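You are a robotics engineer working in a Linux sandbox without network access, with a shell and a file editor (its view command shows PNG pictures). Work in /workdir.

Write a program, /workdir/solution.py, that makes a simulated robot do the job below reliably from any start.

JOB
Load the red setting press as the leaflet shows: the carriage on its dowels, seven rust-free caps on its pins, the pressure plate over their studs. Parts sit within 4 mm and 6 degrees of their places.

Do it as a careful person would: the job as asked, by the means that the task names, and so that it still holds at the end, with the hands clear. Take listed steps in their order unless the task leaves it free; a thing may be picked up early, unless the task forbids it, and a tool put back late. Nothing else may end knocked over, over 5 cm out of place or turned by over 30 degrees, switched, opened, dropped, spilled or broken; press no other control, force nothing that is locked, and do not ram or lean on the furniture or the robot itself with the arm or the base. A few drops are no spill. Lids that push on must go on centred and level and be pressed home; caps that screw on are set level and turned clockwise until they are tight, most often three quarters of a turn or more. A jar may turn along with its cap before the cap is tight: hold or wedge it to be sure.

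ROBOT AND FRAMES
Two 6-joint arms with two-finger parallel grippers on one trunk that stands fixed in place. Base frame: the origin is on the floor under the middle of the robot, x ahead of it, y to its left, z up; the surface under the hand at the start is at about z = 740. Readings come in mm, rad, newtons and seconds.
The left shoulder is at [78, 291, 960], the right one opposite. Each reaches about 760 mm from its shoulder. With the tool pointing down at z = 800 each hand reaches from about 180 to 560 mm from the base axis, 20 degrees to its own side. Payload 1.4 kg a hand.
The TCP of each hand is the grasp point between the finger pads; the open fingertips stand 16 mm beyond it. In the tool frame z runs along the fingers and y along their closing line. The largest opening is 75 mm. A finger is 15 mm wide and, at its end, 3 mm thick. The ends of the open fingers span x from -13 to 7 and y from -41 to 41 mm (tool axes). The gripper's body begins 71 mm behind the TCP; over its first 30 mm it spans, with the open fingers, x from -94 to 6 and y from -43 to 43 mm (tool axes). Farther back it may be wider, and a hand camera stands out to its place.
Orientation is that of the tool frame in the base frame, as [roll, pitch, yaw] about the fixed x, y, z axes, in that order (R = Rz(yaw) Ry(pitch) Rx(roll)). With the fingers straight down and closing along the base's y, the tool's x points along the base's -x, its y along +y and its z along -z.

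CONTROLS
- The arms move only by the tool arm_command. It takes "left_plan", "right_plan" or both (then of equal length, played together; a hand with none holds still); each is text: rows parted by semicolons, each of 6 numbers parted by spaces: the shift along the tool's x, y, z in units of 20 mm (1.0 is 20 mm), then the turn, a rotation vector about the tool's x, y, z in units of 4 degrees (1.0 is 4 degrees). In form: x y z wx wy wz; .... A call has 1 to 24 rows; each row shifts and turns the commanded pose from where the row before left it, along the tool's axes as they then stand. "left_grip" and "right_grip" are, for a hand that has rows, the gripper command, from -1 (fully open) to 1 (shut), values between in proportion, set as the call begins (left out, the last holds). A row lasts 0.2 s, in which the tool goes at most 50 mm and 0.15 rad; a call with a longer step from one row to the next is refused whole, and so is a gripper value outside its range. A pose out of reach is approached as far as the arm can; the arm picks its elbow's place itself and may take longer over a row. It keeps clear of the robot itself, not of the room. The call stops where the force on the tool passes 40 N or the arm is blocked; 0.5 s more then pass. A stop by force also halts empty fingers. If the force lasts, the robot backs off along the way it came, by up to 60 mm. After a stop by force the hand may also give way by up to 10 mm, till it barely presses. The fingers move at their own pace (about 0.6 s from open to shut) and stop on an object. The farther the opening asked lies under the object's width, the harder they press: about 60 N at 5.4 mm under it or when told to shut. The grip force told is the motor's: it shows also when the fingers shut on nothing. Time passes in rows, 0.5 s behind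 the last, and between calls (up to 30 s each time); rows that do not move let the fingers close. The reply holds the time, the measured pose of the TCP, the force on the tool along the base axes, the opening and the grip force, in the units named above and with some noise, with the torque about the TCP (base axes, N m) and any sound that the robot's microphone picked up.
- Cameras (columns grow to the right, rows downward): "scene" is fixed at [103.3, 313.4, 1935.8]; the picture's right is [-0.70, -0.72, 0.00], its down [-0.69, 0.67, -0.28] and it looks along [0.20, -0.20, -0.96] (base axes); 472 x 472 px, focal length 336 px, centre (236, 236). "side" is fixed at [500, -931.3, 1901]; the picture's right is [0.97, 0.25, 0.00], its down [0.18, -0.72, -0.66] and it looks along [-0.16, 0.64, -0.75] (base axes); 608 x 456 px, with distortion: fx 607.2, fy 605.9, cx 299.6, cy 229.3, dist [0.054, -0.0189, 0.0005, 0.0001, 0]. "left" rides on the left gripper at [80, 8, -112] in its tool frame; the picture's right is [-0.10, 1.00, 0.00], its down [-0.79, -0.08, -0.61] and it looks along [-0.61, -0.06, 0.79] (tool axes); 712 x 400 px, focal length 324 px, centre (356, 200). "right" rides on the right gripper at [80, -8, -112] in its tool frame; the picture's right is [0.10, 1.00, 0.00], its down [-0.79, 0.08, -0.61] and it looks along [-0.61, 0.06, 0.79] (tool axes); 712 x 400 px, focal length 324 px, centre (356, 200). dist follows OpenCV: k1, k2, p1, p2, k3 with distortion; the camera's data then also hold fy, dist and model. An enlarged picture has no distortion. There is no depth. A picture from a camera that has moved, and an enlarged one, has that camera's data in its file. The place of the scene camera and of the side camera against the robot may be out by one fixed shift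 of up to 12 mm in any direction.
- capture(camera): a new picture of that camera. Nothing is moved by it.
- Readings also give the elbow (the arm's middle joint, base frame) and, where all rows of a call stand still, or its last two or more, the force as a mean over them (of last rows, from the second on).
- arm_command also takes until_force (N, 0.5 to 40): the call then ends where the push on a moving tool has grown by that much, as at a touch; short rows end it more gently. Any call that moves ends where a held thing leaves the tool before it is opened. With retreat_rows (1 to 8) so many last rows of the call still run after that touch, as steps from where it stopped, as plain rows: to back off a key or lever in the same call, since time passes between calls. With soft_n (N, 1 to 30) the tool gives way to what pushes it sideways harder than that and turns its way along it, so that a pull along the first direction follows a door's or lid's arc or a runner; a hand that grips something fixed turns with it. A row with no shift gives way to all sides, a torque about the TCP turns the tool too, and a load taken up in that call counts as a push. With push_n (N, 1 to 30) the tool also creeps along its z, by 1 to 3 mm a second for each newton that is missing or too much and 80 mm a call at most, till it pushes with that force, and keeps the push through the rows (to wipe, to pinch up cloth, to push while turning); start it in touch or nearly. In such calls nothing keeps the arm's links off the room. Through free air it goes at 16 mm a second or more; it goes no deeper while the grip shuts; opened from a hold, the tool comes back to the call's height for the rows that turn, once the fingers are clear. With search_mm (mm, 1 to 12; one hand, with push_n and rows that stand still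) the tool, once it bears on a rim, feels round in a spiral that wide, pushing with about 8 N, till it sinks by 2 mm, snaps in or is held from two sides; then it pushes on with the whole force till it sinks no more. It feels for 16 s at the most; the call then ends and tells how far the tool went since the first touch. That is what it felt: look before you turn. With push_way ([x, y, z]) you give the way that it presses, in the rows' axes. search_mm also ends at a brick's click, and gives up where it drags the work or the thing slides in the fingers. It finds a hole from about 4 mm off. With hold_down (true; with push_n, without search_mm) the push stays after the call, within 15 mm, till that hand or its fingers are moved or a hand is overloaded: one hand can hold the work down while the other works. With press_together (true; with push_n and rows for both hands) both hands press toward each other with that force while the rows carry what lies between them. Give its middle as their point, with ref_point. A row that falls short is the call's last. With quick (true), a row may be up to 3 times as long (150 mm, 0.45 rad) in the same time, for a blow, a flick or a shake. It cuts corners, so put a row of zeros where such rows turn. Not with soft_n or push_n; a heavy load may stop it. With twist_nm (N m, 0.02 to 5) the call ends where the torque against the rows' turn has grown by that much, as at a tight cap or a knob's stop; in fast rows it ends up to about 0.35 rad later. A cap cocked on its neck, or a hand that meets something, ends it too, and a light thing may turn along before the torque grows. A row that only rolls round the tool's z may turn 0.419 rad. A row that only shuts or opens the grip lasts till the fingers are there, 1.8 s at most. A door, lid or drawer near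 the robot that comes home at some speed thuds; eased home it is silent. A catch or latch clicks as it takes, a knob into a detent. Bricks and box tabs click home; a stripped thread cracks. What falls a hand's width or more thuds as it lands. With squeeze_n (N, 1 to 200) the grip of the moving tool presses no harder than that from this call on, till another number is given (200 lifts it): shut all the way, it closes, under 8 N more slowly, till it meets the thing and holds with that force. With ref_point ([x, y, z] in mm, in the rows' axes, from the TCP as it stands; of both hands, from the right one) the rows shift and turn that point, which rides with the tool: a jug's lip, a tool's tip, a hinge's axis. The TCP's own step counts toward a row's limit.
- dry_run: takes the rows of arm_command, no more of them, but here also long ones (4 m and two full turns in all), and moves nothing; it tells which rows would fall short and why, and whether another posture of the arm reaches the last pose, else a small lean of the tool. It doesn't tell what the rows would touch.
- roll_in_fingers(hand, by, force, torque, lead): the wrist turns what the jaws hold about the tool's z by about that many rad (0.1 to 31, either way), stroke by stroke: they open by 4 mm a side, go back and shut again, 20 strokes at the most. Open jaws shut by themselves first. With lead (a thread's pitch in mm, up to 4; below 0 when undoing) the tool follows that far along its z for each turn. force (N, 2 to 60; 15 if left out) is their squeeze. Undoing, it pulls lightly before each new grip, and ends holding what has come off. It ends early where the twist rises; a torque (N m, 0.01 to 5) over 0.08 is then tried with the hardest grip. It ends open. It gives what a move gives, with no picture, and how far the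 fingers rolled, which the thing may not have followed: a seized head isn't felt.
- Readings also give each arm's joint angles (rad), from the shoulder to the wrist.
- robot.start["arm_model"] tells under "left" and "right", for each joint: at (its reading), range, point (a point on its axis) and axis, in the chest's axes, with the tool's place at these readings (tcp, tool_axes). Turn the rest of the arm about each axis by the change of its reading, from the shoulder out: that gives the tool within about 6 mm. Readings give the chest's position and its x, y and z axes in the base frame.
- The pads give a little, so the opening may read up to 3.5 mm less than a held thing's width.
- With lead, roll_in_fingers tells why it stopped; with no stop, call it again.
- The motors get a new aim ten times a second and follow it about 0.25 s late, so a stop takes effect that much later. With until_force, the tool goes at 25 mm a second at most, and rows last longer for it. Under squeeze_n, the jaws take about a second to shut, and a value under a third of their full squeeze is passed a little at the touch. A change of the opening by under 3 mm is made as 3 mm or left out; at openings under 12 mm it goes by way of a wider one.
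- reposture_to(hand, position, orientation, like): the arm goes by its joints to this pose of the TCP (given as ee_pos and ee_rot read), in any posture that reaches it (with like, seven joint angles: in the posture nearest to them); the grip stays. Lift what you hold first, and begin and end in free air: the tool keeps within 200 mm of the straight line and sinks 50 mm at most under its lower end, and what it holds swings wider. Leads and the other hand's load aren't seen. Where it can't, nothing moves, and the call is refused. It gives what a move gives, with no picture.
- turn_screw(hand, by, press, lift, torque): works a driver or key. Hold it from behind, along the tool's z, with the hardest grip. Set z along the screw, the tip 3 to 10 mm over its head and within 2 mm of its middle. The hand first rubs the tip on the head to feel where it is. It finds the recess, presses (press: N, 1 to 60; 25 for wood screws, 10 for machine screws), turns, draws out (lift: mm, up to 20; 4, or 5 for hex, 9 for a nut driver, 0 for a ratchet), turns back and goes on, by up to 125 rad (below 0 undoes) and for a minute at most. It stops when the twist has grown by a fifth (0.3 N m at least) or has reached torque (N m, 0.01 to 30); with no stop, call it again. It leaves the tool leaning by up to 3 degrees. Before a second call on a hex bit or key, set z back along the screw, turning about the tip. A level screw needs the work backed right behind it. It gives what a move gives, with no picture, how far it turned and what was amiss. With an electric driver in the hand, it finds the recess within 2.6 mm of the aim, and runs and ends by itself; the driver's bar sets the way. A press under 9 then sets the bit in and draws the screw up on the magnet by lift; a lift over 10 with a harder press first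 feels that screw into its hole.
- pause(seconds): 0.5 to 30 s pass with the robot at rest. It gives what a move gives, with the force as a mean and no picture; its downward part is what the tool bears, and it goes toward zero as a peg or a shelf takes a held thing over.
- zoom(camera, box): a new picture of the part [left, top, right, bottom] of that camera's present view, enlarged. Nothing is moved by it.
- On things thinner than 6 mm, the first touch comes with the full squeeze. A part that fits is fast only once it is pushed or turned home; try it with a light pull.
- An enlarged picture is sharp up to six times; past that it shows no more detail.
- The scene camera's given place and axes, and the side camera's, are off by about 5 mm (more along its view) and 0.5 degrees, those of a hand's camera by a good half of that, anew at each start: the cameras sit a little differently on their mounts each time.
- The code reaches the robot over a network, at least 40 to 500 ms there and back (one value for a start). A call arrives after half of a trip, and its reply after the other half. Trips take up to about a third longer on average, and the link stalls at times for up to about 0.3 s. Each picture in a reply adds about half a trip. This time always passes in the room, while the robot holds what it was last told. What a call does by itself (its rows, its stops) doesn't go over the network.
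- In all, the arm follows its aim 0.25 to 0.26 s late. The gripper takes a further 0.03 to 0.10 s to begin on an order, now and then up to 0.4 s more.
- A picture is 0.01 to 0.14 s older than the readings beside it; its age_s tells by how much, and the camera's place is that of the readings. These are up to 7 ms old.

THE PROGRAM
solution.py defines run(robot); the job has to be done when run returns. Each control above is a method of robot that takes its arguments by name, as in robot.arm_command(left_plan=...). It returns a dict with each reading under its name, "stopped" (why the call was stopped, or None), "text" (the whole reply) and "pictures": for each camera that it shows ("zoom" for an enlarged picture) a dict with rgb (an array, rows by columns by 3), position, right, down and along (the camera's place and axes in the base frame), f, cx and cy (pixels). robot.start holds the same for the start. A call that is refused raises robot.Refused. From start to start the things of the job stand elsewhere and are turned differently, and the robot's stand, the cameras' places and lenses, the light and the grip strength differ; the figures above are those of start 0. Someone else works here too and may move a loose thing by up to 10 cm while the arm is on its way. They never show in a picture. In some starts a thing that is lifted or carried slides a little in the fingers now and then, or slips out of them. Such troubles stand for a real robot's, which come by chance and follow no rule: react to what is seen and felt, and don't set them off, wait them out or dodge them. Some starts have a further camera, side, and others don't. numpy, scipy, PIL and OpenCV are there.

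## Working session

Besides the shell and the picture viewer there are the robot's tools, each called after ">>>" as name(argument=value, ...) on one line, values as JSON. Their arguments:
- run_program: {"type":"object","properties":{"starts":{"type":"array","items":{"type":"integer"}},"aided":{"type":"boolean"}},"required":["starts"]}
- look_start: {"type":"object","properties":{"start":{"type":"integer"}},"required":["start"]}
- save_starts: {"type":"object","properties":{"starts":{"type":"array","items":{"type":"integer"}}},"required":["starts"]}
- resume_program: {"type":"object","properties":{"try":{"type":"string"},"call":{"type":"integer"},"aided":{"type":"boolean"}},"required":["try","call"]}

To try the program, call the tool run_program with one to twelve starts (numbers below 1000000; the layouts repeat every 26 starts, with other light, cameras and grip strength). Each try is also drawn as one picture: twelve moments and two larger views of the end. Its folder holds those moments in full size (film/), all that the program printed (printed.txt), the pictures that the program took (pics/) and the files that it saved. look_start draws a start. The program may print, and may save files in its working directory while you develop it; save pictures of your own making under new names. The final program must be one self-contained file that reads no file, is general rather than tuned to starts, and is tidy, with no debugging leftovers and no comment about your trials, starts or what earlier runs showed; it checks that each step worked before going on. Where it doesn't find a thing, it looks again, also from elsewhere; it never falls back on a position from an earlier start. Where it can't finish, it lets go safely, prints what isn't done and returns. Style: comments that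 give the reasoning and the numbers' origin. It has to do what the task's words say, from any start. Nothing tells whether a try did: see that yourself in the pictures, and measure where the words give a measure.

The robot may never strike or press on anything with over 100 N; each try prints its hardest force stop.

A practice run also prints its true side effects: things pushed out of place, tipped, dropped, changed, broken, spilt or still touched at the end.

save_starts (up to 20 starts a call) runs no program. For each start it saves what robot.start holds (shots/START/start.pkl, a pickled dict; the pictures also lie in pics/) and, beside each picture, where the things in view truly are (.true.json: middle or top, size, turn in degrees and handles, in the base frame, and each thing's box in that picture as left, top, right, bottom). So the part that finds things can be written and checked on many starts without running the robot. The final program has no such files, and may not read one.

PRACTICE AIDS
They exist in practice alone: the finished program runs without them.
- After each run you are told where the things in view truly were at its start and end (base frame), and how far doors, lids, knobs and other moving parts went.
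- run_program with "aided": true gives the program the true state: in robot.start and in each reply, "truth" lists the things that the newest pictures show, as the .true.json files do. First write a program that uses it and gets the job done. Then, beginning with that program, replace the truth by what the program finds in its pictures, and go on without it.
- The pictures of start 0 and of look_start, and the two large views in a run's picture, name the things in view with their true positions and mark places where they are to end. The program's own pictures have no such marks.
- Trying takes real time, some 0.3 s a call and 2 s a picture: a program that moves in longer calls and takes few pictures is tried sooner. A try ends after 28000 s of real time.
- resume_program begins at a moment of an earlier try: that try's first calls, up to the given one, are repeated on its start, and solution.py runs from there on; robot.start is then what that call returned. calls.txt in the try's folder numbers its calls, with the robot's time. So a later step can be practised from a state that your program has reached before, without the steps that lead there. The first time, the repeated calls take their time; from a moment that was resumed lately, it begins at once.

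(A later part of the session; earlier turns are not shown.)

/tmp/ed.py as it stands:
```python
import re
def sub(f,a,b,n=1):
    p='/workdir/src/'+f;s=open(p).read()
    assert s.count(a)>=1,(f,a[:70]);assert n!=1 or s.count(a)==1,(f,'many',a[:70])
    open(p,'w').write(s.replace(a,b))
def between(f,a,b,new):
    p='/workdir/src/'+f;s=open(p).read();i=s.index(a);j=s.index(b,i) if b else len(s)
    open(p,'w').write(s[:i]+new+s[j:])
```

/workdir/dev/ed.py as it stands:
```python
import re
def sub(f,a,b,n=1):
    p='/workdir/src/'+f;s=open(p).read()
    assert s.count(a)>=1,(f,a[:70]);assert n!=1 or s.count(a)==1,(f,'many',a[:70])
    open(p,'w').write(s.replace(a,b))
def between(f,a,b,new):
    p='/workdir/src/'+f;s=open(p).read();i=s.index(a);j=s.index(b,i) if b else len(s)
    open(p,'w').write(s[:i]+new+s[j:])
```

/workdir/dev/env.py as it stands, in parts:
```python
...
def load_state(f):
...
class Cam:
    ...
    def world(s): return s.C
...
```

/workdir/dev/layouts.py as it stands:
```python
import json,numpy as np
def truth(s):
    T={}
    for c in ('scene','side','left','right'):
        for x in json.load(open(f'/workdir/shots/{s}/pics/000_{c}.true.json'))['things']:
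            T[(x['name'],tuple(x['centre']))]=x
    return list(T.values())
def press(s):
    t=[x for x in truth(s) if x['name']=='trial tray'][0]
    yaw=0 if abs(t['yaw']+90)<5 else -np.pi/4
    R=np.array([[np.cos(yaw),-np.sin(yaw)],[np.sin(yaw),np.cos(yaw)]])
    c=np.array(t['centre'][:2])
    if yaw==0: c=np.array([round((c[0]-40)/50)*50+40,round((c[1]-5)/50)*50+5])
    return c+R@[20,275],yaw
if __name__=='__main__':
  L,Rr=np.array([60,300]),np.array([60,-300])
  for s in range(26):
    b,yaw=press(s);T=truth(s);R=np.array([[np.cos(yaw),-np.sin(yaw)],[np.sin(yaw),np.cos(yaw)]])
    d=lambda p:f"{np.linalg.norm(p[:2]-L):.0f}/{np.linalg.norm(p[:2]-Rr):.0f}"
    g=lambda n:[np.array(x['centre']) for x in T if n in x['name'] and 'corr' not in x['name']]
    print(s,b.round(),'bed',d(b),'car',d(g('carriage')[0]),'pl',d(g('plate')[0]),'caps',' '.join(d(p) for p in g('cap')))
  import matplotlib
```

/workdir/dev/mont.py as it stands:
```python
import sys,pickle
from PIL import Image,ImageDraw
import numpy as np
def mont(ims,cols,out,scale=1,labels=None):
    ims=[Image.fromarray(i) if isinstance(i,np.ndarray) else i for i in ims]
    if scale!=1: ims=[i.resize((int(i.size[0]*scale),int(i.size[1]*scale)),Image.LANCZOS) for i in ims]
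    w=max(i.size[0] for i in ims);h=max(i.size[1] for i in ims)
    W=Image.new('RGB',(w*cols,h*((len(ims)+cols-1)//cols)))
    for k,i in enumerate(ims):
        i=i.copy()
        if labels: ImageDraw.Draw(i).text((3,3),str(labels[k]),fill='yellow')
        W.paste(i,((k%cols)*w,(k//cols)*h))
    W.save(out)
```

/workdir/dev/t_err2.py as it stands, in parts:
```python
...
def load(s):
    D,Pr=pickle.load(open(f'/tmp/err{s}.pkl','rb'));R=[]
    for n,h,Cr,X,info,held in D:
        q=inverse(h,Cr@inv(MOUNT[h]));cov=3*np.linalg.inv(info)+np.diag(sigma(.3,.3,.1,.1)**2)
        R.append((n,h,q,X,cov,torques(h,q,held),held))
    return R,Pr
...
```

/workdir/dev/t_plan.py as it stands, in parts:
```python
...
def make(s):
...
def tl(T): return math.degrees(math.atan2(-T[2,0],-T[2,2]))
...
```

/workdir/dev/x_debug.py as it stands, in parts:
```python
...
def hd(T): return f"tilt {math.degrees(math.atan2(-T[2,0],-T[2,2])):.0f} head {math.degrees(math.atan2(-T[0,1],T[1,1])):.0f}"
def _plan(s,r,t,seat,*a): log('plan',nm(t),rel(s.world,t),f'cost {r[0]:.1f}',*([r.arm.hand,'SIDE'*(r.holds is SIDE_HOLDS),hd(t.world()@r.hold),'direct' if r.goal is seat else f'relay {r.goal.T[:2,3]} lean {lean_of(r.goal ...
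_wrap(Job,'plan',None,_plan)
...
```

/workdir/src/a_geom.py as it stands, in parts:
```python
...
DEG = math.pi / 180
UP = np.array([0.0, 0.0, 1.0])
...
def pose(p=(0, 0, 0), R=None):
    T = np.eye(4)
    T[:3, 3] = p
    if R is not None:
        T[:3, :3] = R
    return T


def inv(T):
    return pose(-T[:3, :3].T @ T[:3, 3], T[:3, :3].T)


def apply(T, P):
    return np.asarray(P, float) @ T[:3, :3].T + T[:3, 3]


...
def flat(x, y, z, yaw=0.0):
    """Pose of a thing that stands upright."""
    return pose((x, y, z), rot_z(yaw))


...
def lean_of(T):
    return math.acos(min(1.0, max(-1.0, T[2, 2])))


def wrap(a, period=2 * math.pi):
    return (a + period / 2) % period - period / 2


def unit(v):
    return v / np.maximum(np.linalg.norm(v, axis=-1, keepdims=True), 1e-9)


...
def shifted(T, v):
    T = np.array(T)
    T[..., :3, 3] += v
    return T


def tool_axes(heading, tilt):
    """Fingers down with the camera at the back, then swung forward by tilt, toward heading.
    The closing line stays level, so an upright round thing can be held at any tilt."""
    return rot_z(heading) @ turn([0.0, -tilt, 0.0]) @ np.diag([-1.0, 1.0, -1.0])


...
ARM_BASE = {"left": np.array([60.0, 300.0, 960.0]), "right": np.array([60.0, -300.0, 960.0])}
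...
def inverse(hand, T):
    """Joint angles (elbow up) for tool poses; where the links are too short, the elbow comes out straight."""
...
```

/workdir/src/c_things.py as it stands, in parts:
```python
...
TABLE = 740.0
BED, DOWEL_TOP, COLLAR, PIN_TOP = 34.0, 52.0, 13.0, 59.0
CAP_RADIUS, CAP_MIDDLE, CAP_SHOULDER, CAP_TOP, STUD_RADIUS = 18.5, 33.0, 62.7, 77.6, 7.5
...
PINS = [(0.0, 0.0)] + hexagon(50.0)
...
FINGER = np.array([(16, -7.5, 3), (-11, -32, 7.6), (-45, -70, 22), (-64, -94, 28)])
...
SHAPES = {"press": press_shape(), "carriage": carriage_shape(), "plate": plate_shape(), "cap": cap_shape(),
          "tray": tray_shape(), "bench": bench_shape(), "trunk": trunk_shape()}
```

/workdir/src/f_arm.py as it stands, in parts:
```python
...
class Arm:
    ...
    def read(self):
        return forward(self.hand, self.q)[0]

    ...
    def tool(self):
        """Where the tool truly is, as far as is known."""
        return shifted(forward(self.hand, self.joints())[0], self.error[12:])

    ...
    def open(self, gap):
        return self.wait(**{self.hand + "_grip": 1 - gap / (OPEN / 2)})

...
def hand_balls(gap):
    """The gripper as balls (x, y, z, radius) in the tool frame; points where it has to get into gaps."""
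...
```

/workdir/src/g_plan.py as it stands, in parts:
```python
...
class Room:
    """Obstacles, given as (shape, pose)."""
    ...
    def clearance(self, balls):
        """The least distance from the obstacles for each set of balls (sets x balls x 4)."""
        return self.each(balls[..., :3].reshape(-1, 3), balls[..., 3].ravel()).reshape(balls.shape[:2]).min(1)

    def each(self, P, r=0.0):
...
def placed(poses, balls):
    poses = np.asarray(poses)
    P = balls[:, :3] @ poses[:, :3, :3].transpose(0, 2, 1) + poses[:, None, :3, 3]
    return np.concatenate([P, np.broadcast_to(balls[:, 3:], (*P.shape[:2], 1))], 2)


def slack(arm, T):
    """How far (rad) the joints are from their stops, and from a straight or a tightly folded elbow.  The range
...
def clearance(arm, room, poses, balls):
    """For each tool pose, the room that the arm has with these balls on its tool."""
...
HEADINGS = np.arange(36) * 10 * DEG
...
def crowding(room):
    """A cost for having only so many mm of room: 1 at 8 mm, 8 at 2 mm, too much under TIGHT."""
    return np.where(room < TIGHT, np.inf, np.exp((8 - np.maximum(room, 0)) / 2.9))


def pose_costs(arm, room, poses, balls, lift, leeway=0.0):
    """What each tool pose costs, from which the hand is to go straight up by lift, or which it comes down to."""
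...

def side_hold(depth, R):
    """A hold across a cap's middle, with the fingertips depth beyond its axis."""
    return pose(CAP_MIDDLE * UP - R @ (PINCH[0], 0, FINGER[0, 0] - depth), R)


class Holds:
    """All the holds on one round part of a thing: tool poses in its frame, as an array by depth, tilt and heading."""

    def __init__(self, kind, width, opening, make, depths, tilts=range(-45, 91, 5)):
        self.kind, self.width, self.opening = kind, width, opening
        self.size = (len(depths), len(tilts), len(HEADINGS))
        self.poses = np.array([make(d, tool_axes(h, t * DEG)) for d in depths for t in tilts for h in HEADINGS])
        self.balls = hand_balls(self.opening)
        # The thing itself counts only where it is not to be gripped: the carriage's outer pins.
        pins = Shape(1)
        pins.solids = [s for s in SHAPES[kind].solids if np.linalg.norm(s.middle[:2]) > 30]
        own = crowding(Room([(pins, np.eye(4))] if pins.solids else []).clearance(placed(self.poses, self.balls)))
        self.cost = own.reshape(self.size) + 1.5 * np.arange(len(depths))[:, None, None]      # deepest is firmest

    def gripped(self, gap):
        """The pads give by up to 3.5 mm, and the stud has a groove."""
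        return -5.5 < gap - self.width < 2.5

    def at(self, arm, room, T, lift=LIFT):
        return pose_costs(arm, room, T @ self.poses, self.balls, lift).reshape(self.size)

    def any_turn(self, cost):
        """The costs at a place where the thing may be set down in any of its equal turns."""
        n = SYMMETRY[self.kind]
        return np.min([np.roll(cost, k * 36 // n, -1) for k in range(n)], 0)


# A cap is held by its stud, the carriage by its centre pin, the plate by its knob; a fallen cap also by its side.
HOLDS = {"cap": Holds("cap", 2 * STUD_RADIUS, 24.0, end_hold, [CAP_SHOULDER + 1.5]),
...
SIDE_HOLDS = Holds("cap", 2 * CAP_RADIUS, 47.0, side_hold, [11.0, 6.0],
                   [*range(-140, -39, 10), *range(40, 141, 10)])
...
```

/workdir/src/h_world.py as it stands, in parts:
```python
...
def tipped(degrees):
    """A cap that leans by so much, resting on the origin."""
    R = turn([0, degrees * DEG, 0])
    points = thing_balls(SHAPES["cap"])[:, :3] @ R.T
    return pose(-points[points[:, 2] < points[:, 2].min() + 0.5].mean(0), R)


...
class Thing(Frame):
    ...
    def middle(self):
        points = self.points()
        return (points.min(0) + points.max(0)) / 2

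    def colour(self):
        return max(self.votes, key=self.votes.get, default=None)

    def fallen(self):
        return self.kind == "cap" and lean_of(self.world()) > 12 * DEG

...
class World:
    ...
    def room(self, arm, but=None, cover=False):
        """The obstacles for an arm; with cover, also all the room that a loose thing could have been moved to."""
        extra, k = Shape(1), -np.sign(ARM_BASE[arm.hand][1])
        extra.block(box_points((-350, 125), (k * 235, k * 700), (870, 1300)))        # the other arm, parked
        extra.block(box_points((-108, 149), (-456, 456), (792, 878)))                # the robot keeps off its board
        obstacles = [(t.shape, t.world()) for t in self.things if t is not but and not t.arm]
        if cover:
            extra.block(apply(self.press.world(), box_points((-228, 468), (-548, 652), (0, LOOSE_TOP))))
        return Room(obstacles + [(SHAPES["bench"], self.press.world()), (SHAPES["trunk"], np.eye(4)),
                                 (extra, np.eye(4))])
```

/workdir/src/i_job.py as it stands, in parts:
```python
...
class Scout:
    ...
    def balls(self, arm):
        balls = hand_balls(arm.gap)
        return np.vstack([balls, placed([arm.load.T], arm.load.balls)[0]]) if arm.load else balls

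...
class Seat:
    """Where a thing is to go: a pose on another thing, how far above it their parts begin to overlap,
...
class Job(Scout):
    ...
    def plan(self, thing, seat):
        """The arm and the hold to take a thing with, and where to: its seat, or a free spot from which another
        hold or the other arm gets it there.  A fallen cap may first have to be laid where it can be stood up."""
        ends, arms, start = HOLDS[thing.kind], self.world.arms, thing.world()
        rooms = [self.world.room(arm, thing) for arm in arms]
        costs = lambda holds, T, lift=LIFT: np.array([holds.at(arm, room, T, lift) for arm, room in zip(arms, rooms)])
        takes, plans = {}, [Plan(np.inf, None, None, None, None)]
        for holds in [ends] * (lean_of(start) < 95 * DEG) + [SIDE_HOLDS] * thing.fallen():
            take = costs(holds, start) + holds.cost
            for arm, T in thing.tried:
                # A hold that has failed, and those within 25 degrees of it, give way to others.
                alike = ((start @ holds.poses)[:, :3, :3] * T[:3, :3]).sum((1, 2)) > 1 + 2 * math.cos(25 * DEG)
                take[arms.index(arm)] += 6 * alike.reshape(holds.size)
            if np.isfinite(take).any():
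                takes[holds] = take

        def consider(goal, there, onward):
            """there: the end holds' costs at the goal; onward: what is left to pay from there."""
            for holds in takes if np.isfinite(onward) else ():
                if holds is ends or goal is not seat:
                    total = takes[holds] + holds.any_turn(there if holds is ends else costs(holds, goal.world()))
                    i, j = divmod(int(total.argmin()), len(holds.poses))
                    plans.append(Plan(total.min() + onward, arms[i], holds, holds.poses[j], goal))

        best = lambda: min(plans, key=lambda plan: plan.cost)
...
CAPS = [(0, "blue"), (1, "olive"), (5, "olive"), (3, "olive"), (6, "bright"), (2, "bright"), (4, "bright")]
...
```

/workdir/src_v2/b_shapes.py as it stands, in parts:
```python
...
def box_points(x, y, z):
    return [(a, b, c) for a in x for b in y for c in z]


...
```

>>> run_program(starts=[250,159], aided=true)

```text
start 250: the program ran to its end; ended at 774 s after 409 calls; force stops 0; side effects: none; picture: runs/025_start250/film.png
truly, at the start (base frame, mm): setting carriage middle [409.0, 284.0, 769.0], turned 121.0 degrees; blue datum cap middle [717.0, -200.0, 779.0], turned 13.0 degrees; olive trial cap middle [353.0, -4.0, 779.0], turned 59.0 degrees; bright trial cap middle [395.0, -277.0, 785.0], turned -90.0 degrees; olive trial cap middle [634.0, -152.0, 779.0], turned 133.0 degrees; bright trial cap middle [377.0, -103.0, 779.0], turned 154.0 degrees; olive trial cap middle [443.0, -408.0, 779.0], turned 23.0 degrees; bright trial cap middle [479.0, -347.0, 779.0], turned -176.0 degrees; pressure plate middle [616.0, 296.0, 758.0], turned 2.0 degrees; corroded trial cap middle [458.0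, -214.0, 785.0], turned -90.0 degrees; trial tray middle [490.0, -245.0, 755.0], turned -90.0 degrees; laundry crate middle [500.0, -695.0, 775.0], turned -90.0 degrees
truly, at the end (base frame, mm): setting carriage middle [505.0, 30.0, 803.0], turned -90.0 degrees; blue datum cap middle [504.0, 30.0, 826.0], turned 15.0 degrees; olive trial cap middle [548.0, 55.0, 826.0], turned 120.0 degrees; bright trial cap middle [462.0, 4.0, 826.0], turned -109.0 degrees; olive trial cap middle [461.0, 54.0, 826.0], turned 84.0 degrees; bright trial cap middle [548.0, 4.0, 826.0], turned 134.0 degrees; olive trial cap middle [504.0, -21.0, 826.0], turned 22.0 degrees; bright trial cap middle [505.0, 79.0, 826.0], turned 175.0 degrees; pressure plate middle [505.0, 28.0, 867.0], turned -30.0 degrees
The press is loaded.
MB 319 real 394 cpu 122

start 159: the program ran to its end; ended at 800 s after 388 calls; force stops 0; side effects: none; picture: runs/025_start159/film.png
truly, at the start (base frame, mm): setting carriage middle [360.0, 410.0, 769.0], turned 74.0 degrees; blue datum cap middle [650.0, -140.0, 779.0], turned -9.0 degrees; olive trial cap middle [309.0, -156.0, 779.0], turned -113.0 degrees; bright trial cap middle [441.0, -145.0, 779.0], turned 172.0 degrees; olive trial cap middle [608.0, -293.0, 779.0], turned -47.0 degrees; bright trial cap middle [278.0, -222.0, 779.0], turned 97.0 degrees; olive trial cap middle [430.0, -357.0, 779.0], turned -170.0 degrees; bright trial cap middle [654.0, -207.0, 779.0], turned 60.0 degrees; pressure plate middle [557.0, 330.0, 758.0], turned -62.0 degrees; corroded trial cap middle [408.0, -213.0, 785.0], turned -90.0 degrees; trial tray middle [440.0, -245.0, 755.0], turned -90.0 degrees; laundry crate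 middle [450.0, -695.0, 775.0], turned -90.0 degrees
truly, at the end (base frame, mm): setting carriage middle [455.0, 30.0, 803.0], turned -90.0 degrees; blue datum cap middle [455.0, 30.0, 826.0], turned -59.0 degrees; olive trial cap middle [498.0, 55.0, 826.0], turned -84.0 degrees; bright trial cap middle [413.0, 5.0, 826.0], turned 92.0 degrees; olive trial cap middle [411.0, 54.0, 826.0], turned 3.0 degrees; bright trial cap middle [498.0, 5.0, 826.0], turned 136.0 degrees; olive trial cap middle [454.0, -20.0, 826.0], turned -69.0 degrees; bright trial cap middle [455.0, 79.0, 826.0], turned 68.0 degrees; pressure plate middle [455.0, 29.0, 867.0], turned -90.0 degrees
The press is loaded.
MB 315 real 417 cpu 139
```

```bash
cd /workdir && for s in 250 159; do echo == $s; grep -v LEAD runs/025_start$s/log.txt | grep "SLID\|TROUBLE\|found.*\(blue\|olive\|brigh\)\|go left\|\] take\|grip': 1.0\|MISSED\|inspected.*lean 0.. TRUE.*779" | awk '/\] take/{f=1} f' | cut -c1-130 | grep -A4 -B3 "TROUBLE" | head -40;  grep -c SLID runs/025_start$s/log.txt; done;  grep SLID runs/025*/log.txt | cut -d: -f2
```

```text
== 250
7
== 159
3
[71]   SLID carri24 [1.8 0.1 4.7] [ 1.6 -0.3  3.9] gap 26.4
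[190]   SLID olive22 [-1.6 -0.   1. ] [ 0.1 -0.3 -0.1] gap 14.8
[304]   SLID brigh17 [ 0.7  0.1 -1.6] [ 0.2 -0.7 -0.1] gap 14.5
[62]   SLID carri14 [-0.2  0.   3.4] [ 0.2 -0.5 -0.1] gap 27.0
[116]   SLID blue18 [-1.1  0.  -2.1] [ 0.  -0.7 -0.1] gap 14.5
[194]   SLID olive22 [-0.3 -0.  -1.8] [-0.1 -0.8  0. ] gap 14.5
[238]   SLID olive23 [-1.3  0.2 -1.3] [ 0.1 -0.9 -0.1] gap 14.5
[285]   SLID brigh17 [ 1.3  0.  -2. ] [-0.  -1.1  0. ] gap 14.5
[317]   SLID brigh21 [-0.8  0.  -2.1] [ 0.  -0.7 -0. ] gap 14.5
[351]   SLID brigh20 [-0.3 -0.1 -1.6] [-0.3 -0.5  0.2] gap 14.6
```

```bash
cd /workdir && cat > /tmp/t3.py <<'E'
exec(open('/workdir/dev/env.py').read())
for f,h in [('023_start228/state327',0),('023_start228/state336',0),('023_start228/state345',0),('023_start228/state357',1),('023_start228/state394',1),('023_start228/state409',0),('023_start208/state259',1),('023_start208/state270',1)]:
    j,st=load_state(f'/workdir/runs/{f}.pkl');a=j.world.arms[h];T=a.read();hb=hand_balls(a.gap);H=placed([T],hb)[0];i=(H[:,0]-H[:,3]).argmin();k=(H[:,2]-H[:,3]).argmin()
    print(f[4:],a.hand,'q',(a.q/DEG).round(),'err',(a.error[:6]/DEG).round(),'tcp',T[:3,3].round(),'true',a.tool()[:3,3].round(),'cam',apply(T,(86,0,-120)).round(),'minx',H[i].round())
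E
python3 /tmp/t3.py
```

```text
start228/state327 left q [-49.  17. 134.  52.  20.  89.] err [-1. -0. -0. -0. -0.  3.] tcp [259. 223. 831.] true [262. 218. 831.] cam [323. 209. 963.] minx [156. 159. 894.   1.]
start228/state336 left q [-48.  17. 134.  51.  20.  90.] err [-1. -0. -0. -0. -0.  3.] tcp [260. 225. 829.] true [263. 219. 829.] cam [324. 211. 961.] minx [157. 160. 893.   1.]
start228/state345 left q [-33.   4. 142.  31.  41. -70.] err [-1. -0. -0. -0. -0.  3.] tcp [287. 244. 825.] true [287. 242. 827.] cam [184. 144. 861.] minx [164. 152. 850.   8.]
start228/state357 right q [ 70.  50.  73.  13. -12.  28.] err [-2.  1. -1.  3.  1.  2.] tcp [277. 260. 846.] true [288. 244. 830.] cam [172. 159. 872.] minx [152. 167. 860.   8.]
start228/state394 right q [ 70.  50.  73.  13. -12.  28.] err [-2.  1. -1.  3.  1.  2.] tcp [276. 258. 845.] true [287. 242. 829.] cam [171. 158. 871.] minx [151. 167. 859.   8.]
start228/state409 left q [-52.  25. 128.  61.  24.  86.] err [-1. -0. -0. -0.  0.  3.] tcp [258. 223. 839.] true [260. 217. 838.] cam [326. 183. 964.] minx [155. 152. 894.   1.]
start208/state259 right q [ 64.  43.  89.  66.   8. -55.] err [-1.  1. -1.  3. -2.  1.] tcp [215. -17. 810.] true [225. -32. 813.] cam [287. -66. 929.] minx [151.  61. 877.   1.]
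start208/state270 right q [ 63.  43.  89.  67.   8. -56.] err [-1.  1. -1.  3. -2.  1.] tcp [216. -19. 810.] true [225. -33. 813.] cam [289. -67. 929.] minx [152.  60. 877.   1.]
```

```bash
cd /workdir && cat > /tmp/t3.py <<'E'
exec(open('/workdir/dev/env.py').read())
def dist(T,gap):
    hb=hand_balls(gap);H=placed([T],hb)[0];d=np.linalg.norm(np.maximum(np.abs(H[:,:3]-(20.5,0,835))-(120.5,448,35),0),axis=1)-H[:,3];i=d.argmin();return round(d[i],1),hb[i].round().tolist(),H[i,:3].round().tolist()
for f,h in [('023_start228/state327',0),('023_start228/state336',0),('023_start228/state345',0),('023_start228/state357',1),('023_start228/state394',1),('023_start228/state409',0),('023_start208/state259',1),('023_start208/state270',1)]:
    j,st=load_state(f'/workdir/runs/{f}.pkl');a=j.world.arms[h]
    print(f[4:],a.hand,'read',dist(a.read(),a.gap)[0],'true',dist(a.tool(),a.gap))
R=[]
for d in sorted(glob.glob('/workdir/runs/0[12]*/ba.pkl')):
    try: B=pickle.load(open(d,'rb'))
    except Exception: continue
    r=[dist(T,g) for b in B if len(b)>5 for h,T,g in b[5] if T[2,3]<900 and T[0,3]<330]
    if r: R.append((min(r),d[14:26]))
for r in sorted(R)[:10]: print(r)
E
python3 /tmp/t3.py
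```

```text
start228/state327 left read 14.5 true (np.float64(15.6), [-94.0, -43.0, -64.0, 1.0], [157.0, 172.0, 873.0])
start228/state336 left read 15.7 true (np.float64(16.5), [-94.0, -43.0, -64.0, 1.0], [158.0, 173.0, 871.0])
start228/state345 left read 14.7 true (np.float64(10.6), [104.0, 17.0, -115.0, 8.0], [160.0, 155.0, 853.0])
start228/state357 right read 3.2 true (np.float64(10.8), [104.0, 17.0, -115.0, 8.0], [160.0, 158.0, 855.0])
start228/state394 right read 2.2 true (np.float64(9.8), [104.0, 17.0, -115.0, 8.0], [159.0, 157.0, 854.0])
start228/state409 left read 13.6 true (np.float64(14.4), [-94.0, -43.0, -64.0, 1.0], [155.0, 169.0, 876.0])
start208/state259 right read 11.4 true (np.float64(20.7), [-94.0, 43.0, -64.0, 1.0], [162.0, 52.0, 874.0])
start208/state270 right read 12.3 true (np.float64(21.4), [-94.0, 43.0, -64.0, 1.0], [163.0, 51.0, 874.0])
((np.float64(12.4), [104.0, 17.0, -115.0, 8.0], [159.0, 153.0, 880.0]), '023_start228')
((np.float64(13.7), [6.0, -15.0, 16.0, 0.0], [49.0, -462.0, 837.0]), '017_start173')
((np.float64(14.9), [104.0, -17.0, -115.0, 8.0], [164.0, 72.0, 828.0]), '023_start208')
((np.float64(20.2), [95.0, 17.0, -104.0, 8.0], [162.0, 26.0, 889.0]), '022_start184')
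((np.float64(21.7), [-66.0, -32.0, -41.0, 0.0], [159.0, 65.0, 882.0]), '017_start166')
((np.float64(22.5), [104.0, -17.0, -115.0, 8.0], [169.0, 102.0, 882.0]), '024_start257')
((np.float64(24.5), [6.0, 43.0, -64.0, 1.0], [3.0, -471.0, 880.0]), '024_start241')
((np.float64(28.1), [6.0, -5.0, 5.0, 0.0], [169.0, 89.0, 876.0]), '022_start182')
((np.float64(35.3), [-66.0, -32.0, -41.0, 0.0], [174.0, 54.0, 884.0]), '024_start252')
((np.float64(40.6), [104.0, -17.0, -115.0, 8.0], [188.0, -36.0, 884.0]), '023_start216')
```

```bash
cd /workdir && cat > /tmp/e.py <<'E'
exec(open('/workdir/dev/ed.py').read())
sub('h_world.py',"box_points((-108, 149), (-456, 456), (792, 878))","box_points((-118, 159), (-460, 460), (782, 888))")
E
python3 /tmp/e.py; cat > dev/t_fall2.py <<'E'
exec(open('/workdir/dev/t_plan.py').read().split("if __name__")[0])
def case(seed):
    rng=np.random.default_rng(seed)
    while True:
        s=rng.integers(26);j=make(s);w=j.world
        car=[t for t in w.things if t.kind=='carriage'][0];car.T=w.press.T@pose((0,0,BED));car.seated=True
        caps=[t for t in w.things if t.kind=='cap' and t.colour()!='rusty'];t=caps[rng.integers(len(caps))]
        for o in caps:
            if o is not t and rng.random()<.4: w.things.remove(o)
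        seat=Seat(car,pose((*PINS[rng.integers(7)],COLLAR)),46,92.)
        p=j.plan(t,seat)
        if not p.arm: continue
        G=t.T@p.hold
        if tl(G)<42 and rng.random()>.1: continue
        others=Room([(o.shape,o.world()) for o in w.things if o is not t]+[(SHAPES['bench'],shifted(w.press.T,-2*UP))]);p0=t.T[:3,3].copy()
        ok=lambda T: others.each(apply(T,t.balls[:,:3])).min()>0 and apply(inv(w.press.T),T[:3,3])[0]>-215
        h=math.atan2(G[1,2],G[0,2])
        for k in range(300):
            a=h+rng.normal(0,.5+k/50);T=flat(*(p0[:2]+rng.uniform(10,35)*np.array([np.cos(a),np.sin(a)])+rng.normal(0,5,2)),TABLE,a)@shifted(tipped(90),(26,0,0))
            if ok(T): break
        else: continue
        r=rng.normal(0,40)
        for _ in range(int(abs(r))):
            T2=shifted(T,np.sign(r)*np.array([-np.sin(a),np.cos(a),0]))
            if not ok(T2): break
            T=T2
        t.T=T;return s,j,t,seat,others
def trial(seed):
    s,j,t,seat,others=case(seed);w=j.world;T=t.T;txt='';t0=time.time()
    base=min(ARM_BASE.values(),key=lambda b:np.linalg.norm(b-T[:3,3]));v=(t.middle()-base)[:2]
    near=Room([(o.shape,o.world()) for o in w.things if o is not t]).each(apply(T,t.balls[:,:3])).min()
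    where=f"{seed}:{s} at {apply(inv(w.press.T),t.middle())[:2].round()} r{np.linalg.norm(v):.0f} dir {wrap(math.atan2(T[1,2],T[0,2])-math.atan2(v[1],v[0]))/DEG:.0f} gap {near:.0f}"
    for _ in range(5):
        c,a,H,G,goal=j.plan(t,seat)
        if not a: txt+=' INF';break
        txt+=f" {a.hand[0].upper()}{'side' if H is SIDE_HOLDS else 'end'}{tl(t.T@G):.0f}:{c:.0f}"
        t.T=goal.world()
        if goal is seat: break
    print(where,txt,f'{time.time()-t0:.0f}s',flush=True)
if __name__=='__main__':
    for seed in range(int(sys.argv[1]),int(sys.argv[2])): trial(seed)
E
export OMP_NUM_THREADS=1 OPENBLAS_NUM_THREADS=1; (timeout 560 python3 dev/t_fall2.py 0 25 > /tmp/f1.txt 2>&1 &  timeout 560 python3 dev/t_fall2.py 25 50 > /tmp/f2.txt 2>&1; wait); cat /tmp/f1.txt /tmp/f2.txt
```

```text
0:22 at [-226. -416.] r147 dir -79 gap 30  INF 1s
1:12 at [ -15. -395.] r431 dir -82 gap 0  Rside10:31 Rend-20:4 21s
2:21 at [  29. -183.] r470 dir 14 gap 1  INF 0s
3:10 at [  61. -180.] r477 dir 31 gap 8  INF 1s
4:14 at [ 277. -229.] r729 dir -26 gap 30  INF 0s
5:17 at [ 169. -428.] r421 dir -18 gap 5  Rend-5:12 1s
6:8 at [-170.  -45.] r311 dir -49 gap 4  Lside10:29 Lend-25:4 20s
7:20 at [ -73. -500.] r323 dir -67 gap 30  Rside10:30 Rend-20:4 21s
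8:4 at [ 276. -227.] r715 dir 34 gap 30  INF 0s
9:10 at [ 212. -173.] r608 dir 18 gap 1  INF 1s
10:20 at [ 217. -214.] r667 dir 70 gap 0  INF 1s
11:3 at [ 275. -226.] r678 dir -2 gap 30  INF 1s
12:19 at [ 276. -233.] r673 dir -11 gap 30  INF 1s
13:18 at [-210. -231.] r330 dir -38 gap 26  Rside-0:35 Lend-25:6 19s
14:20 at [-131. -159.] r384 dir -48 gap 5  INF 1s
15:8 at [ -77. -435.] r318 dir -69 gap 30  Rend-15:16 5s
16:14 at [-203.  -99.] r334 dir -141 gap 30  Lend-10:7 1s
17:25 at [-147. -195.] r307 dir 146 gap 1  INF 1s
18:23 at [ -55. -468.] r256 dir -51 gap 7  Rend0:30 Rend-20:4 21s
19:15 at [ 302. -215.] r707 dir 46 gap 30  INF 0s
20:21 at [ 224. -270.] r684 dir -4 gap 30  INF 1s
21:5 at [ 142. -174.] r508 dir 9 gap 0  INF 1s
22:20 at [  83. -412.] r483 dir -75 gap 28  Rend-15:5 1s
23:8 at [-184. -233.] r289 dir -161 gap 5  Rside10:32 Rend50:9 19s
24:2 at [-233. -245.] r117 dir -144 gap 30  INF 1s
25:13 at [ -69. -172.] r344 dir 164 gap 1  INF 1s
26:25 at [-228.  -99.] r293 dir -52 gap 30  INF 1s
27:20 at [-180.    6.] r243 dir -108 gap 30  Lside-10:15 Lend25:0 13s
28:16 at [ 172. -221.] r626 dir -33 gap 15  Rside30:42 Rend-10:5 22s
29:24 at [ 205. -204.] r555 dir -33 gap 25  Rside10:38 Rend-30:4 19s
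30:3 at [  60. -187.] r477 dir -20 gap 0  INF 0s
31:14 at [ 284. -162.] r748 dir 3 gap 0  INF 0s
32:15 at [ 291. -206.] r697 dir 90 gap 15  INF 0s
33:14 at [ -40. -185.] r430 dir 154 gap 1  INF 1s
34:1 at [ 130. -172.] r631 dir -22 gap 1  INF 0s
35:23 at [-130. -112.] r370 dir -11 gap 0  INF 1s
36:1 at [ 131. -186.] r626 dir -17 gap 1  INF 1s
37:7 at [-129.  -61.] r212 dir -129 gap 4  INF 1s
38:12 at [ -68. -190.] r422 dir 149 gap 0  Lend55:8 1s
39:24 at [ 201. -242.] r548 dir -35 gap 30  INF 1s
40:4 at [ 220. -375.] r648 dir -60 gap 30  Rend0:38 Rend-15:6 11s
41:4 at [ 294. -176.] r717 dir 2 gap 1  INF 0s
42:20 at [ -63. -486.] r332 dir -53 gap 30  Rend-5:14 5s
43:13 at [  87. -175.] r494 dir -23 gap 0  INF 1s
44:24 at [ 236. -268.] r581 dir 32 gap 30  Rside30:33 Rend-20:6 19s
45:19 at [ 266. -194.] r666 dir 10 gap 17  INF 1s
46:20 at [ 252. -211.] r701 dir -26 gap 30  INF 1s
47:19 at [ 267. -160.] r672 dir 14 gap 0  INF 0s
48:3 at [ -85. -184.] r343 dir 146 gap 1  INF 1s
49:25 at [-145. -155.] r340 dir 132 gap 0  INF 1s
```

```bash
cd /workdir && cp -r src src_v3 && cat > /tmp/e.py <<'E'
exec(open('/workdir/dev/ed.py').read())
f='g_plan.py'
between(f,"def side_hold(","class Holds:",'''def side_hold(height, depth, R):
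    """A hold across a cap's side, with the fingertips' leading corner at that height and depth beyond its axis."""
    inward = unit(R[:, 2] * (1, 1, 0))
    corner = max((R @ (x, 0, FINGER[0, 0]) for x in (6, FINGER[0, 1])), key=lambda p: p @ inward)
    return pose(height * UP + depth * inward - corner, R)


''')
between(f,"class Holds:","    def gripped(",'''class Holds:
    """All the holds of one sort on a round part: tool poses in the thing's frame, as an array by variant, tilt and
    heading.  A variant is a cost (for being less firm) and a function that makes the pose from the tool's axes."""

    def __init__(self, kind, width, opening, variants, tilts=range(-45, 91, 5)):
        self.kind, self.width, self.opening = kind, width, opening
        self.size = (len(variants), len(tilts), len(HEADINGS))
        self.poses = np.array([make(tool_axes(h, t * DEG)) for _, make in variants for t in tilts for h in HEADINGS])
        self.cost = np.array([cost for cost, _ in variants])[:, None, None]
        self.balls = hand_balls(opening)

''')
sub(f,'''        return pose_costs(arm, room, T @ self.poses, self.balls, lift).reshape(self.size)
''','''        """What each hold costs on a thing at the pose T, which the open fingers have to pass on their way down."""
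        poses, own = T @ self.poses, Room([(SHAPES[self.kind], T)])
        cost = pose_costs(arm, room, poses, self.balls, lift)
        i = np.flatnonzero(np.isfinite(cost))
        for rise in (0, 10, 20) if len(i) and (self.kind == "carriage" or lean_of(T) > 12 * DEG) else ():
            cost[i] += crowding(own.clearance(placed(shifted(poses[i], rise * UP), self.balls)) + 2) / 6
        return cost.reshape(self.size)
''')
between(f,"# A cap is held by its stud","HOOK = ",'''def end_holds(kind, width, opening, *floors):
    return Holds(kind, width, opening, [(1.5 * n, functools.partial(end_hold, z)) for n, z in enumerate(floors)])


def side_holds(cost, height, depth):
    width = 2 * math.sqrt(CAP_RADIUS ** 2 - min(depth, 0) ** 2)
    return Holds("cap", width, 47.0, [(cost, functools.partial(side_hold, height, depth))],
                 [*range(-150, -29, 6), *range(30, 151, 6)])


# A cap is held by its stud, the carriage by its centre pin, the plate by its knob.
HOLDS = {"cap": end_holds("cap", 2 * STUD_RADIUS, 24.0, CAP_SHOULDER + 1.5),
         "carriage": end_holds("carriage", 27.4, 39.0, 17.0, 25.0),
         "plate": end_holds("plate", 29.6, 44.0, 15.0, 24.0)}
# A fallen cap is also held by its side: at its middle, or near its open end if it is far off.  Where it has rolled
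# against something, the fingertips stop short of its axis; at 7 mm short, a friction of 0.4 still holds it.
SIDE_HOLDS = [side_holds(*sort) for sort in ((0, CAP_MIDDLE, 10), (2, CAP_MIDDLE, 5), (4, 14, 7), (6, CAP_MIDDLE, 0),
                                             (8, 10, 2), (12, CAP_MIDDLE, -7))]
''')
f='i_job.py'
sub(f,"[SIDE_HOLDS] * thing.fallen()","SIDE_HOLDS * thing.fallen()")
sub(f,"""                takes[holds] = take
""","""                takes[holds] = take
        takes = dict(sorted(takes.items(), key=lambda item: (item[0] is not ends, item[1].min()))[:3])
""")
E
python3 /tmp/e.py; sed -i "s/'SIDE'\*(r.holds is SIDE_HOLDS)/(f'SIDE{SIDE_HOLDS.index(r.holds)}' if r.holds in SIDE_HOLDS else '')/" dev/x_debug.py
cat > dev/t_fall3.py <<'E'
exec(open('/workdir/dev/t_fall2.py').read().split("if __name__")[0])
for seed in range(int(sys.argv[1]),int(sys.argv[2])):
    s,j,t,seat,others=case(seed);w=j.world;T=t.T
    base=min(ARM_BASE.values(),key=lambda b:np.linalg.norm(b-T[:3,3]));v=(t.middle()-base)[:2]
    near=Room([(o.shape,o.world()) for o in w.things if o is not t]).each(apply(T,t.balls[:,:3])).min()
    where=f"{seed}:{s} at {apply(inv(w.press.T),t.middle())[:2].round()} r{np.linalg.norm(v):.0f} dir {wrap(math.atan2(T[1,2],T[0,2])-math.atan2(v[1],v[0]))/DEG:.0f} gap {near:.0f}"
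    c=[min((H.at(a,w.room(a,t),T)+H.cost).min() for a in w.arms) for H in [HOLDS['cap']]+SIDE_HOLDS]
    print(where,' '.join(f'{x:.0f}' if np.isfinite(x) else '-' for x in c),'' if np.isfinite(min(c)) else 'NONE',flush=True)
E
export OMP_NUM_THREADS=1 OPENBLAS_NUM_THREADS=1; (timeout 560 python3 dev/t_fall3.py 0 25 > /tmp/f1.txt 2>&1 &  timeout 560 python3 dev/t_fall3.py 25 50 > /tmp/f2.txt 2>&1; wait); cat /tmp/f1.txt /tmp/f2.txt
```

```text
Traceback (most recent call last):
  File "/workdir/dev/t_fall3.py", line 1, in <module>
    exec(open('/workdir/dev/t_fall2.py').read().split("if __name__")[0])
    ~~~~^^^^^^^^^^^^^^^^^^^^^^^^^^^^^^^^^^^^^^^^^^^^^^^^^^^^^^^^^^^^^^^^
  File "<string>", line 1
    exec(open('/workdir/dev/t_plan.py').read().split("
                                                     ^
SyntaxError: unterminated string literal (detected at line 1)
Traceback (most recent call last):
  File "/workdir/dev/t_fall3.py", line 1, in <module>
    exec(open('/workdir/dev/t_fall2.py').read().split("if __name__")[0])
    ~~~~^^^^^^^^^^^^^^^^^^^^^^^^^^^^^^^^^^^^^^^^^^^^^^^^^^^^^^^^^^^^^^^^
  File "<string>", line 1
    exec(open('/workdir/dev/t_plan.py').read().split("
                                                     ^
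SyntaxError: unterminated string literal (detected at line 1)
```

```bash
cd /workdir && sed -i '1s/.split("if __name__")\[0\]/.rsplit("if __name__",1)[0]/' dev/t_fall3.py; export OMP_NUM_THREADS=1 OPENBLAS_NUM_THREADS=1; (timeout 560 python3 dev/t_fall3.py 0 25 > /tmp/f1.txt 2>&1 &  timeout 560 python3 dev/t_fall3.py 25 50 > /tmp/f2.txt 2>&1; wait); cat /tmp/f1.txt /tmp/f2.txt
```

```text
0:22 at [-226. -416.] r147 dir -79 gap 30 - - - - - 15 20 
1:12 at [ -15. -395.] r431 dir -82 gap 0 - 2 3 6 7 9 13 
2:21 at [  29. -183.] r470 dir 14 gap 1 - - - - - - - NONE
3:10 at [  61. -180.] r477 dir 31 gap 8 - - - - - - - NONE
4:14 at [ 277. -229.] r729 dir -26 gap 30 - - - - - - - NONE
5:17 at [ 169. -428.] r421 dir -18 gap 5 4 - 9 5 10 9 13 
6:8 at [-170.  -45.] r311 dir -49 gap 4 - 2 3 5 6 9 12 
7:20 at [ -73. -500.] r323 dir -67 gap 30 - 2 3 5 7 9 12 
8:4 at [ 276. -227.] r715 dir 34 gap 30 - - - - - - - NONE
9:10 at [ 212. -173.] r608 dir 18 gap 1 - - - - 18 - 14 
10:20 at [ 217. -214.] r667 dir 70 gap 0 - - - - - - - NONE
11:3 at [ 275. -226.] r678 dir -2 gap 30 - - - - - 14 - 
12:19 at [ 276. -233.] r673 dir -11 gap 30 - - - 15 - 11 - 
13:18 at [-210. -231.] r330 dir -38 gap 26 - - 6 12 7 10 13 
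14:20 at [-131. -159.] r384 dir -48 gap 5 - 6 7 - 11 14 14 
15:8 at [ -77. -435.] r318 dir -69 gap 30 2 2 3 5 7 9 12 
16:14 at [-203.  -99.] r334 dir -141 gap 30 3 2 3 5 6 8 12 
17:25 at [-147. -195.] r307 dir 146 gap 1 - - - - - - - NONE
18:23 at [ -55. -468.] r256 dir -51 gap 7 4 2 3 5 7 9 13 
19:15 at [ 302. -215.] r707 dir 46 gap 30 - - - - - - - NONE
20:21 at [ 224. -270.] r684 dir -4 gap 30 - - - - 18 16 15 
21:5 at [ 142. -174.] r508 dir 9 gap 0 - - - - - - 16 
22:20 at [  83. -412.] r483 dir -75 gap 28 3 2 3 5 7 9 12 
23:8 at [-184. -233.] r289 dir -161 gap 5 - 3 4 8 7 10 13 
24:2 at [-233. -245.] r117 dir -144 gap 30 - - - - - - - NONE
25:13 at [ -69. -172.] r344 dir 164 gap 1 - - - - - - - NONE
26:25 at [-228.  -99.] r293 dir -52 gap 30 - - - - - 15 21 
27:20 at [-180.    6.] r243 dir -108 gap 30 - 2 3 5 7 9 13 
28:16 at [ 172. -221.] r626 dir -33 gap 15 - - 7 13 8 12 13 
29:24 at [ 205. -204.] r555 dir -33 gap 25 - - 7 12 8 11 13 
30:3 at [  60. -187.] r477 dir -20 gap 0 - - - - - - - NONE
31:14 at [ 284. -162.] r748 dir 3 gap 0 - - - - - - - NONE
32:15 at [ 291. -206.] r697 dir 90 gap 15 - - - - - - 20 
33:14 at [ -40. -185.] r430 dir 154 gap 1 - - - - - - - NONE
34:1 at [ 130. -172.] r631 dir -22 gap 1 - - - - - - - NONE
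35:23 at [-130. -112.] r370 dir -11 gap 0 - - - - - 18 17 
36:1 at [ 131. -186.] r626 dir -17 gap 1 - - - - - - - NONE
37:7 at [-129.  -61.] r212 dir -129 gap 4 - - - 9 9 10 13 
38:12 at [ -68. -190.] r422 dir 149 gap 0 5 - - - - - - 
39:24 at [ 201. -242.] r548 dir -35 gap 30 - - 12 12 13 14 17 
40:4 at [ 220. -375.] r648 dir -60 gap 30 - - 13 13 10 11 13 
41:4 at [ 294. -176.] r717 dir 2 gap 1 - - - - - - - NONE
42:20 at [ -63. -486.] r332 dir -53 gap 30 5 2 3 5 6 9 12 
43:13 at [  87. -175.] r494 dir -23 gap 0 - - - - - - - NONE
44:24 at [ 236. -268.] r581 dir 32 gap 30 - 3 4 5 8 9 13 
45:19 at [ 266. -194.] r666 dir 10 gap 17 - - - - - 14 - 
46:20 at [ 252. -211.] r701 dir -26 gap 30 - - - - - - - NONE
47:19 at [ 267. -160.] r672 dir 14 gap 0 - - - - - - - NONE
48:3 at [ -85. -184.] r343 dir 146 gap 1 - - - - - - - NONE
49:25 at [-145. -155.] r340 dir 132 gap 0 - - - - - - - NONE
```

```bash
cd /workdir && cat > dev/t_tilt.py <<'E'
exec(open('/workdir/dev/t_plan.py').read().split("if __name__")[0])
H=HOLDS['cap'];tilts=np.arange(-45,91,5);base=H.cost.copy()
for s in map(int,sys.argv[1:]):
  out=[]
  for k in (0,1):
    H.cost=base+k*(np.maximum(np.abs(tilts)-25,0)[None,:,None]/12.)**2
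    j=make(s);w=j.world;car=[t for t in w.things if t.kind=='carriage'][0];car.T=w.press.T@pose((0,0,BED));car.seated=True;txt=[]
    for pin,col in CAPS:
        seat=Seat(car,pose((*PINS[pin],COLLAR)),46,92.)
        for _ in range(3):
            th=[t for t in w.things if t.kind=='cap' and t.colour()==col and not t.seated]
            if not th: break
            P=[j.plan(t,seat) for t in th];i=int(np.argmin([p[0] for p in P]));c,a,_,G,goal=P[i];t=th[i]
            if not a: txt.append('INF');break
            cl=clearance(a,w.room(a,t),[t.T@G],H.balls)[0]
            if tl(t.T@G)>37 or goal is not seat or cl<8: txt.append(f"{tl(t.T@G):.0f}"+(f"({cl:.0f})" if cl<8 else '')+('' if goal is seat else '>'))
            t.T=goal.world()
            if goal is seat: t.seated=True;break
    out.append(' '.join(txt))
  print(s,out[0],' || ',out[1],flush=True)
E
export OMP_NUM_THREADS=1 OPENBLAS_NUM_THREADS=1; (timeout 560 python3 dev/t_tilt.py $(seq 0 12) > /tmp/f1.txt 2>&1 &  timeout 560 python3 dev/t_tilt.py $(seq 13 25) > /tmp/f2.txt 2>&1; wait); cat /tmp/f1.txt /tmp/f2.txt
```

```text
0 40 45  ||  35(7)
1 45 40 45  ||  45 45
2 50 40  ||  50
3 60(3) 40 45  ||  60(3) 40(7)
4 50 55  ||  50 50
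5 55 45 40  ||  50 40
6 45 40 60(6) 70  ||  45 40 60(6) 70
7 50(6) 50(4)  ||  50(6) -10(3)
8 40  ||  
9 45 40 45 50  ||  40 40 45(8)
10 40 50 55  ||  40 50
11 40 40 50  ||  35(8) 50
12 40 40 55 50  ||  40 45(5) 55
13 45 40 45  ||  40
14 55 45 60(5)  ||  55 40 60(5)
15 40 45  ||  45
16 50 55 40  ||  50 50(7)
17 INF  ||  INF
18 65 40 50  ||  60 50
19 50  ||  35(6)
20 45 40 50 45 50  ||  45 45 40 50
21 60(6) 45 45  ||  50(6)> 40 45
22 50  ||  
23 40  ||  40
24 50  ||  50
25 40 40 45  ||  40 45
```

```bash
cd /workdir && cat > /tmp/t4.py <<'E'
exec(open('/workdir/dev/t_plan.py').read().split("if __name__")[0])
j=make(17);w=j.world;H=HOLDS['cap']
for t in w.things: print(t.kind,t.colour(),t.T[:3,3].round())
t=[t for t in w.things if t.colour()=='blue'][0];a=w.arms[1];room=w.room(a,t);P=t.T@H.poses
e=np.minimum(slack(a,P),slack(a,shifted(P,100*UP)));i=np.flatnonzero(e>0.01)
c=np.min([clearance(a,room,shifted(P[i],r*UP),H.balls) for r in (0,50,100)],0)
for k in np.argsort(-c)[:5]: print(c[k].round(1),tl(P[i[k]]),e[i[k]].round(2),(inverse('right',P[i[k]])/DEG).round(),[clearance(a,room,shifted(P[i[k]][None],r*UP),H.balls)[0].round(1) for r in (0,50,100)])
E
python3 /tmp/t4.py; python3 dev/t_plan.py 7 17 23; grep -B1 "\] take" runs/017_start173/log.txt | grep plan | cut -c1-130
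```

```text
press None [ 468. -233.  740.]
carriage None [614.  40. 740.]
cap blue [ 333. -663.  740.]
cap olive [ 322. -122.  740.]
cap bright [ 223. -279.  740.]
cap olive [ 462. -596.  740.]
cap bright [ 146. -515.  740.]
cap olive [ 212. -593.  740.]
cap bright [  60. -469.  740.]
plate None [ 737. -101.  740.]
cap rusty [ 244. -404.  746.]
tray None [ 244. -449.  740.]
30.0 20.0 0.24 [-55.  44.  79.  51.  19. -73.] [np.float64(30.0), np.float64(30.0), np.float64(30.0)]
30.0 25.0 0.39 [-57.  41.  86.  43.  23. -64.] [np.float64(30.0), np.float64(30.0), np.float64(30.0)]
30.0 25.0 0.27 [-57.  43.  81.  49.  24. -75.] [np.float64(30.0), np.float64(30.0), np.float64(30.0)]
30.0 29.999999999999996 0.15 [-59.  46.  77.  56.  30. -88.] [np.float64(30.0), np.float64(30.0), np.float64(30.0)]
30.0 25.0 0.32 [-49.  42.  83.  47. -24.  70.] [np.float64(30.0), np.float64(30.0), np.float64(30.0)]
7 R35:3 R50:4 R25:0 R20:0 R5:2 R25:0 R25:1 R50:7 R45:2 15s
17 L45:12>R35:2 R25:0 R25:0 R20:0 R25:0 R30:1 R25:2 INF[-122, -455] INF[97, 284] 20s
23 L15:3 R25:0 L25:0 R40:1 R30:3 R25:0 R30:1 L5:1 L20:0 19s
[63] plan carri23 [-60.  276.6   0.5] yaw 172.7 lean 0.1 cost 10.4 right tilt 40 head 8 relay [   3. -525.]
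[90] plan carri23 [-142.8  262.2   -0.2] yaw -165.2 lean 0.2 cost 9.1 right tilt 30 head 30 relay [-102. -510.]
[136] plan carri25 [-145.1  262.9    0.5] yaw -151.9 lean 0.0 cost 8.8 left tilt 30 head -76 relay [-147.  255.]
[173] plan carri25 [-146.7  254.8    0.8] yaw -55.5 lean 0.1 cost 2.3 right tilt 25 head 30 direct
[221] plan blue17 [ 201.1 -366.5   -0.1] yaw 44.5 lean 0.0 cost 0.1 right tilt 25 head -50 direct
[256] plan olive18 [ 245.1 -226.6    0. ] yaw 44.6 lean 0.1 cost 0.2 right tilt 25 head -40 direct
[295] plan olive20 [  65.  -403.8    0. ] yaw 44.6 lean 0.0 cost 0.2 right tilt 20 head -0 direct
[330] plan olive16 [-191.9   11.7    0.4] yaw 44.6 lean 0.0 cost 0.2 right tilt 20 head 100 direct
[365] plan brigh22 [ -38.  -393.9    0.3] yaw 44.6 lean 0.0 cost 0.9 right tilt 20 head 30 direct
[412] plan brigh21 [-151.  -171.6    0.1] yaw 44.7 lean 0.0 cost 3.0 right tilt 25 head 110 direct
[480] plan brigh21 [-150.9 -171.7   -0. ] yaw 44.7 lean 0.0 cost 3.2 right tilt 25 head -90 direct
[543] plan brigh21 [-150.9 -171.7    0. ] yaw 44.7 lean 0.0 cost 3.4 left tilt 60 head -100 direct
[590] plan brigh28 [-131.4 -423.2    0.3] yaw 44.7 lean 0.0 cost 2.7 right tilt -10 head -90 direct
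[694] plan plate30 [-82.5 252.3   0.2] yaw 47.7 lean 0.0 cost 0.7 right tilt 35 head 13 direct
```

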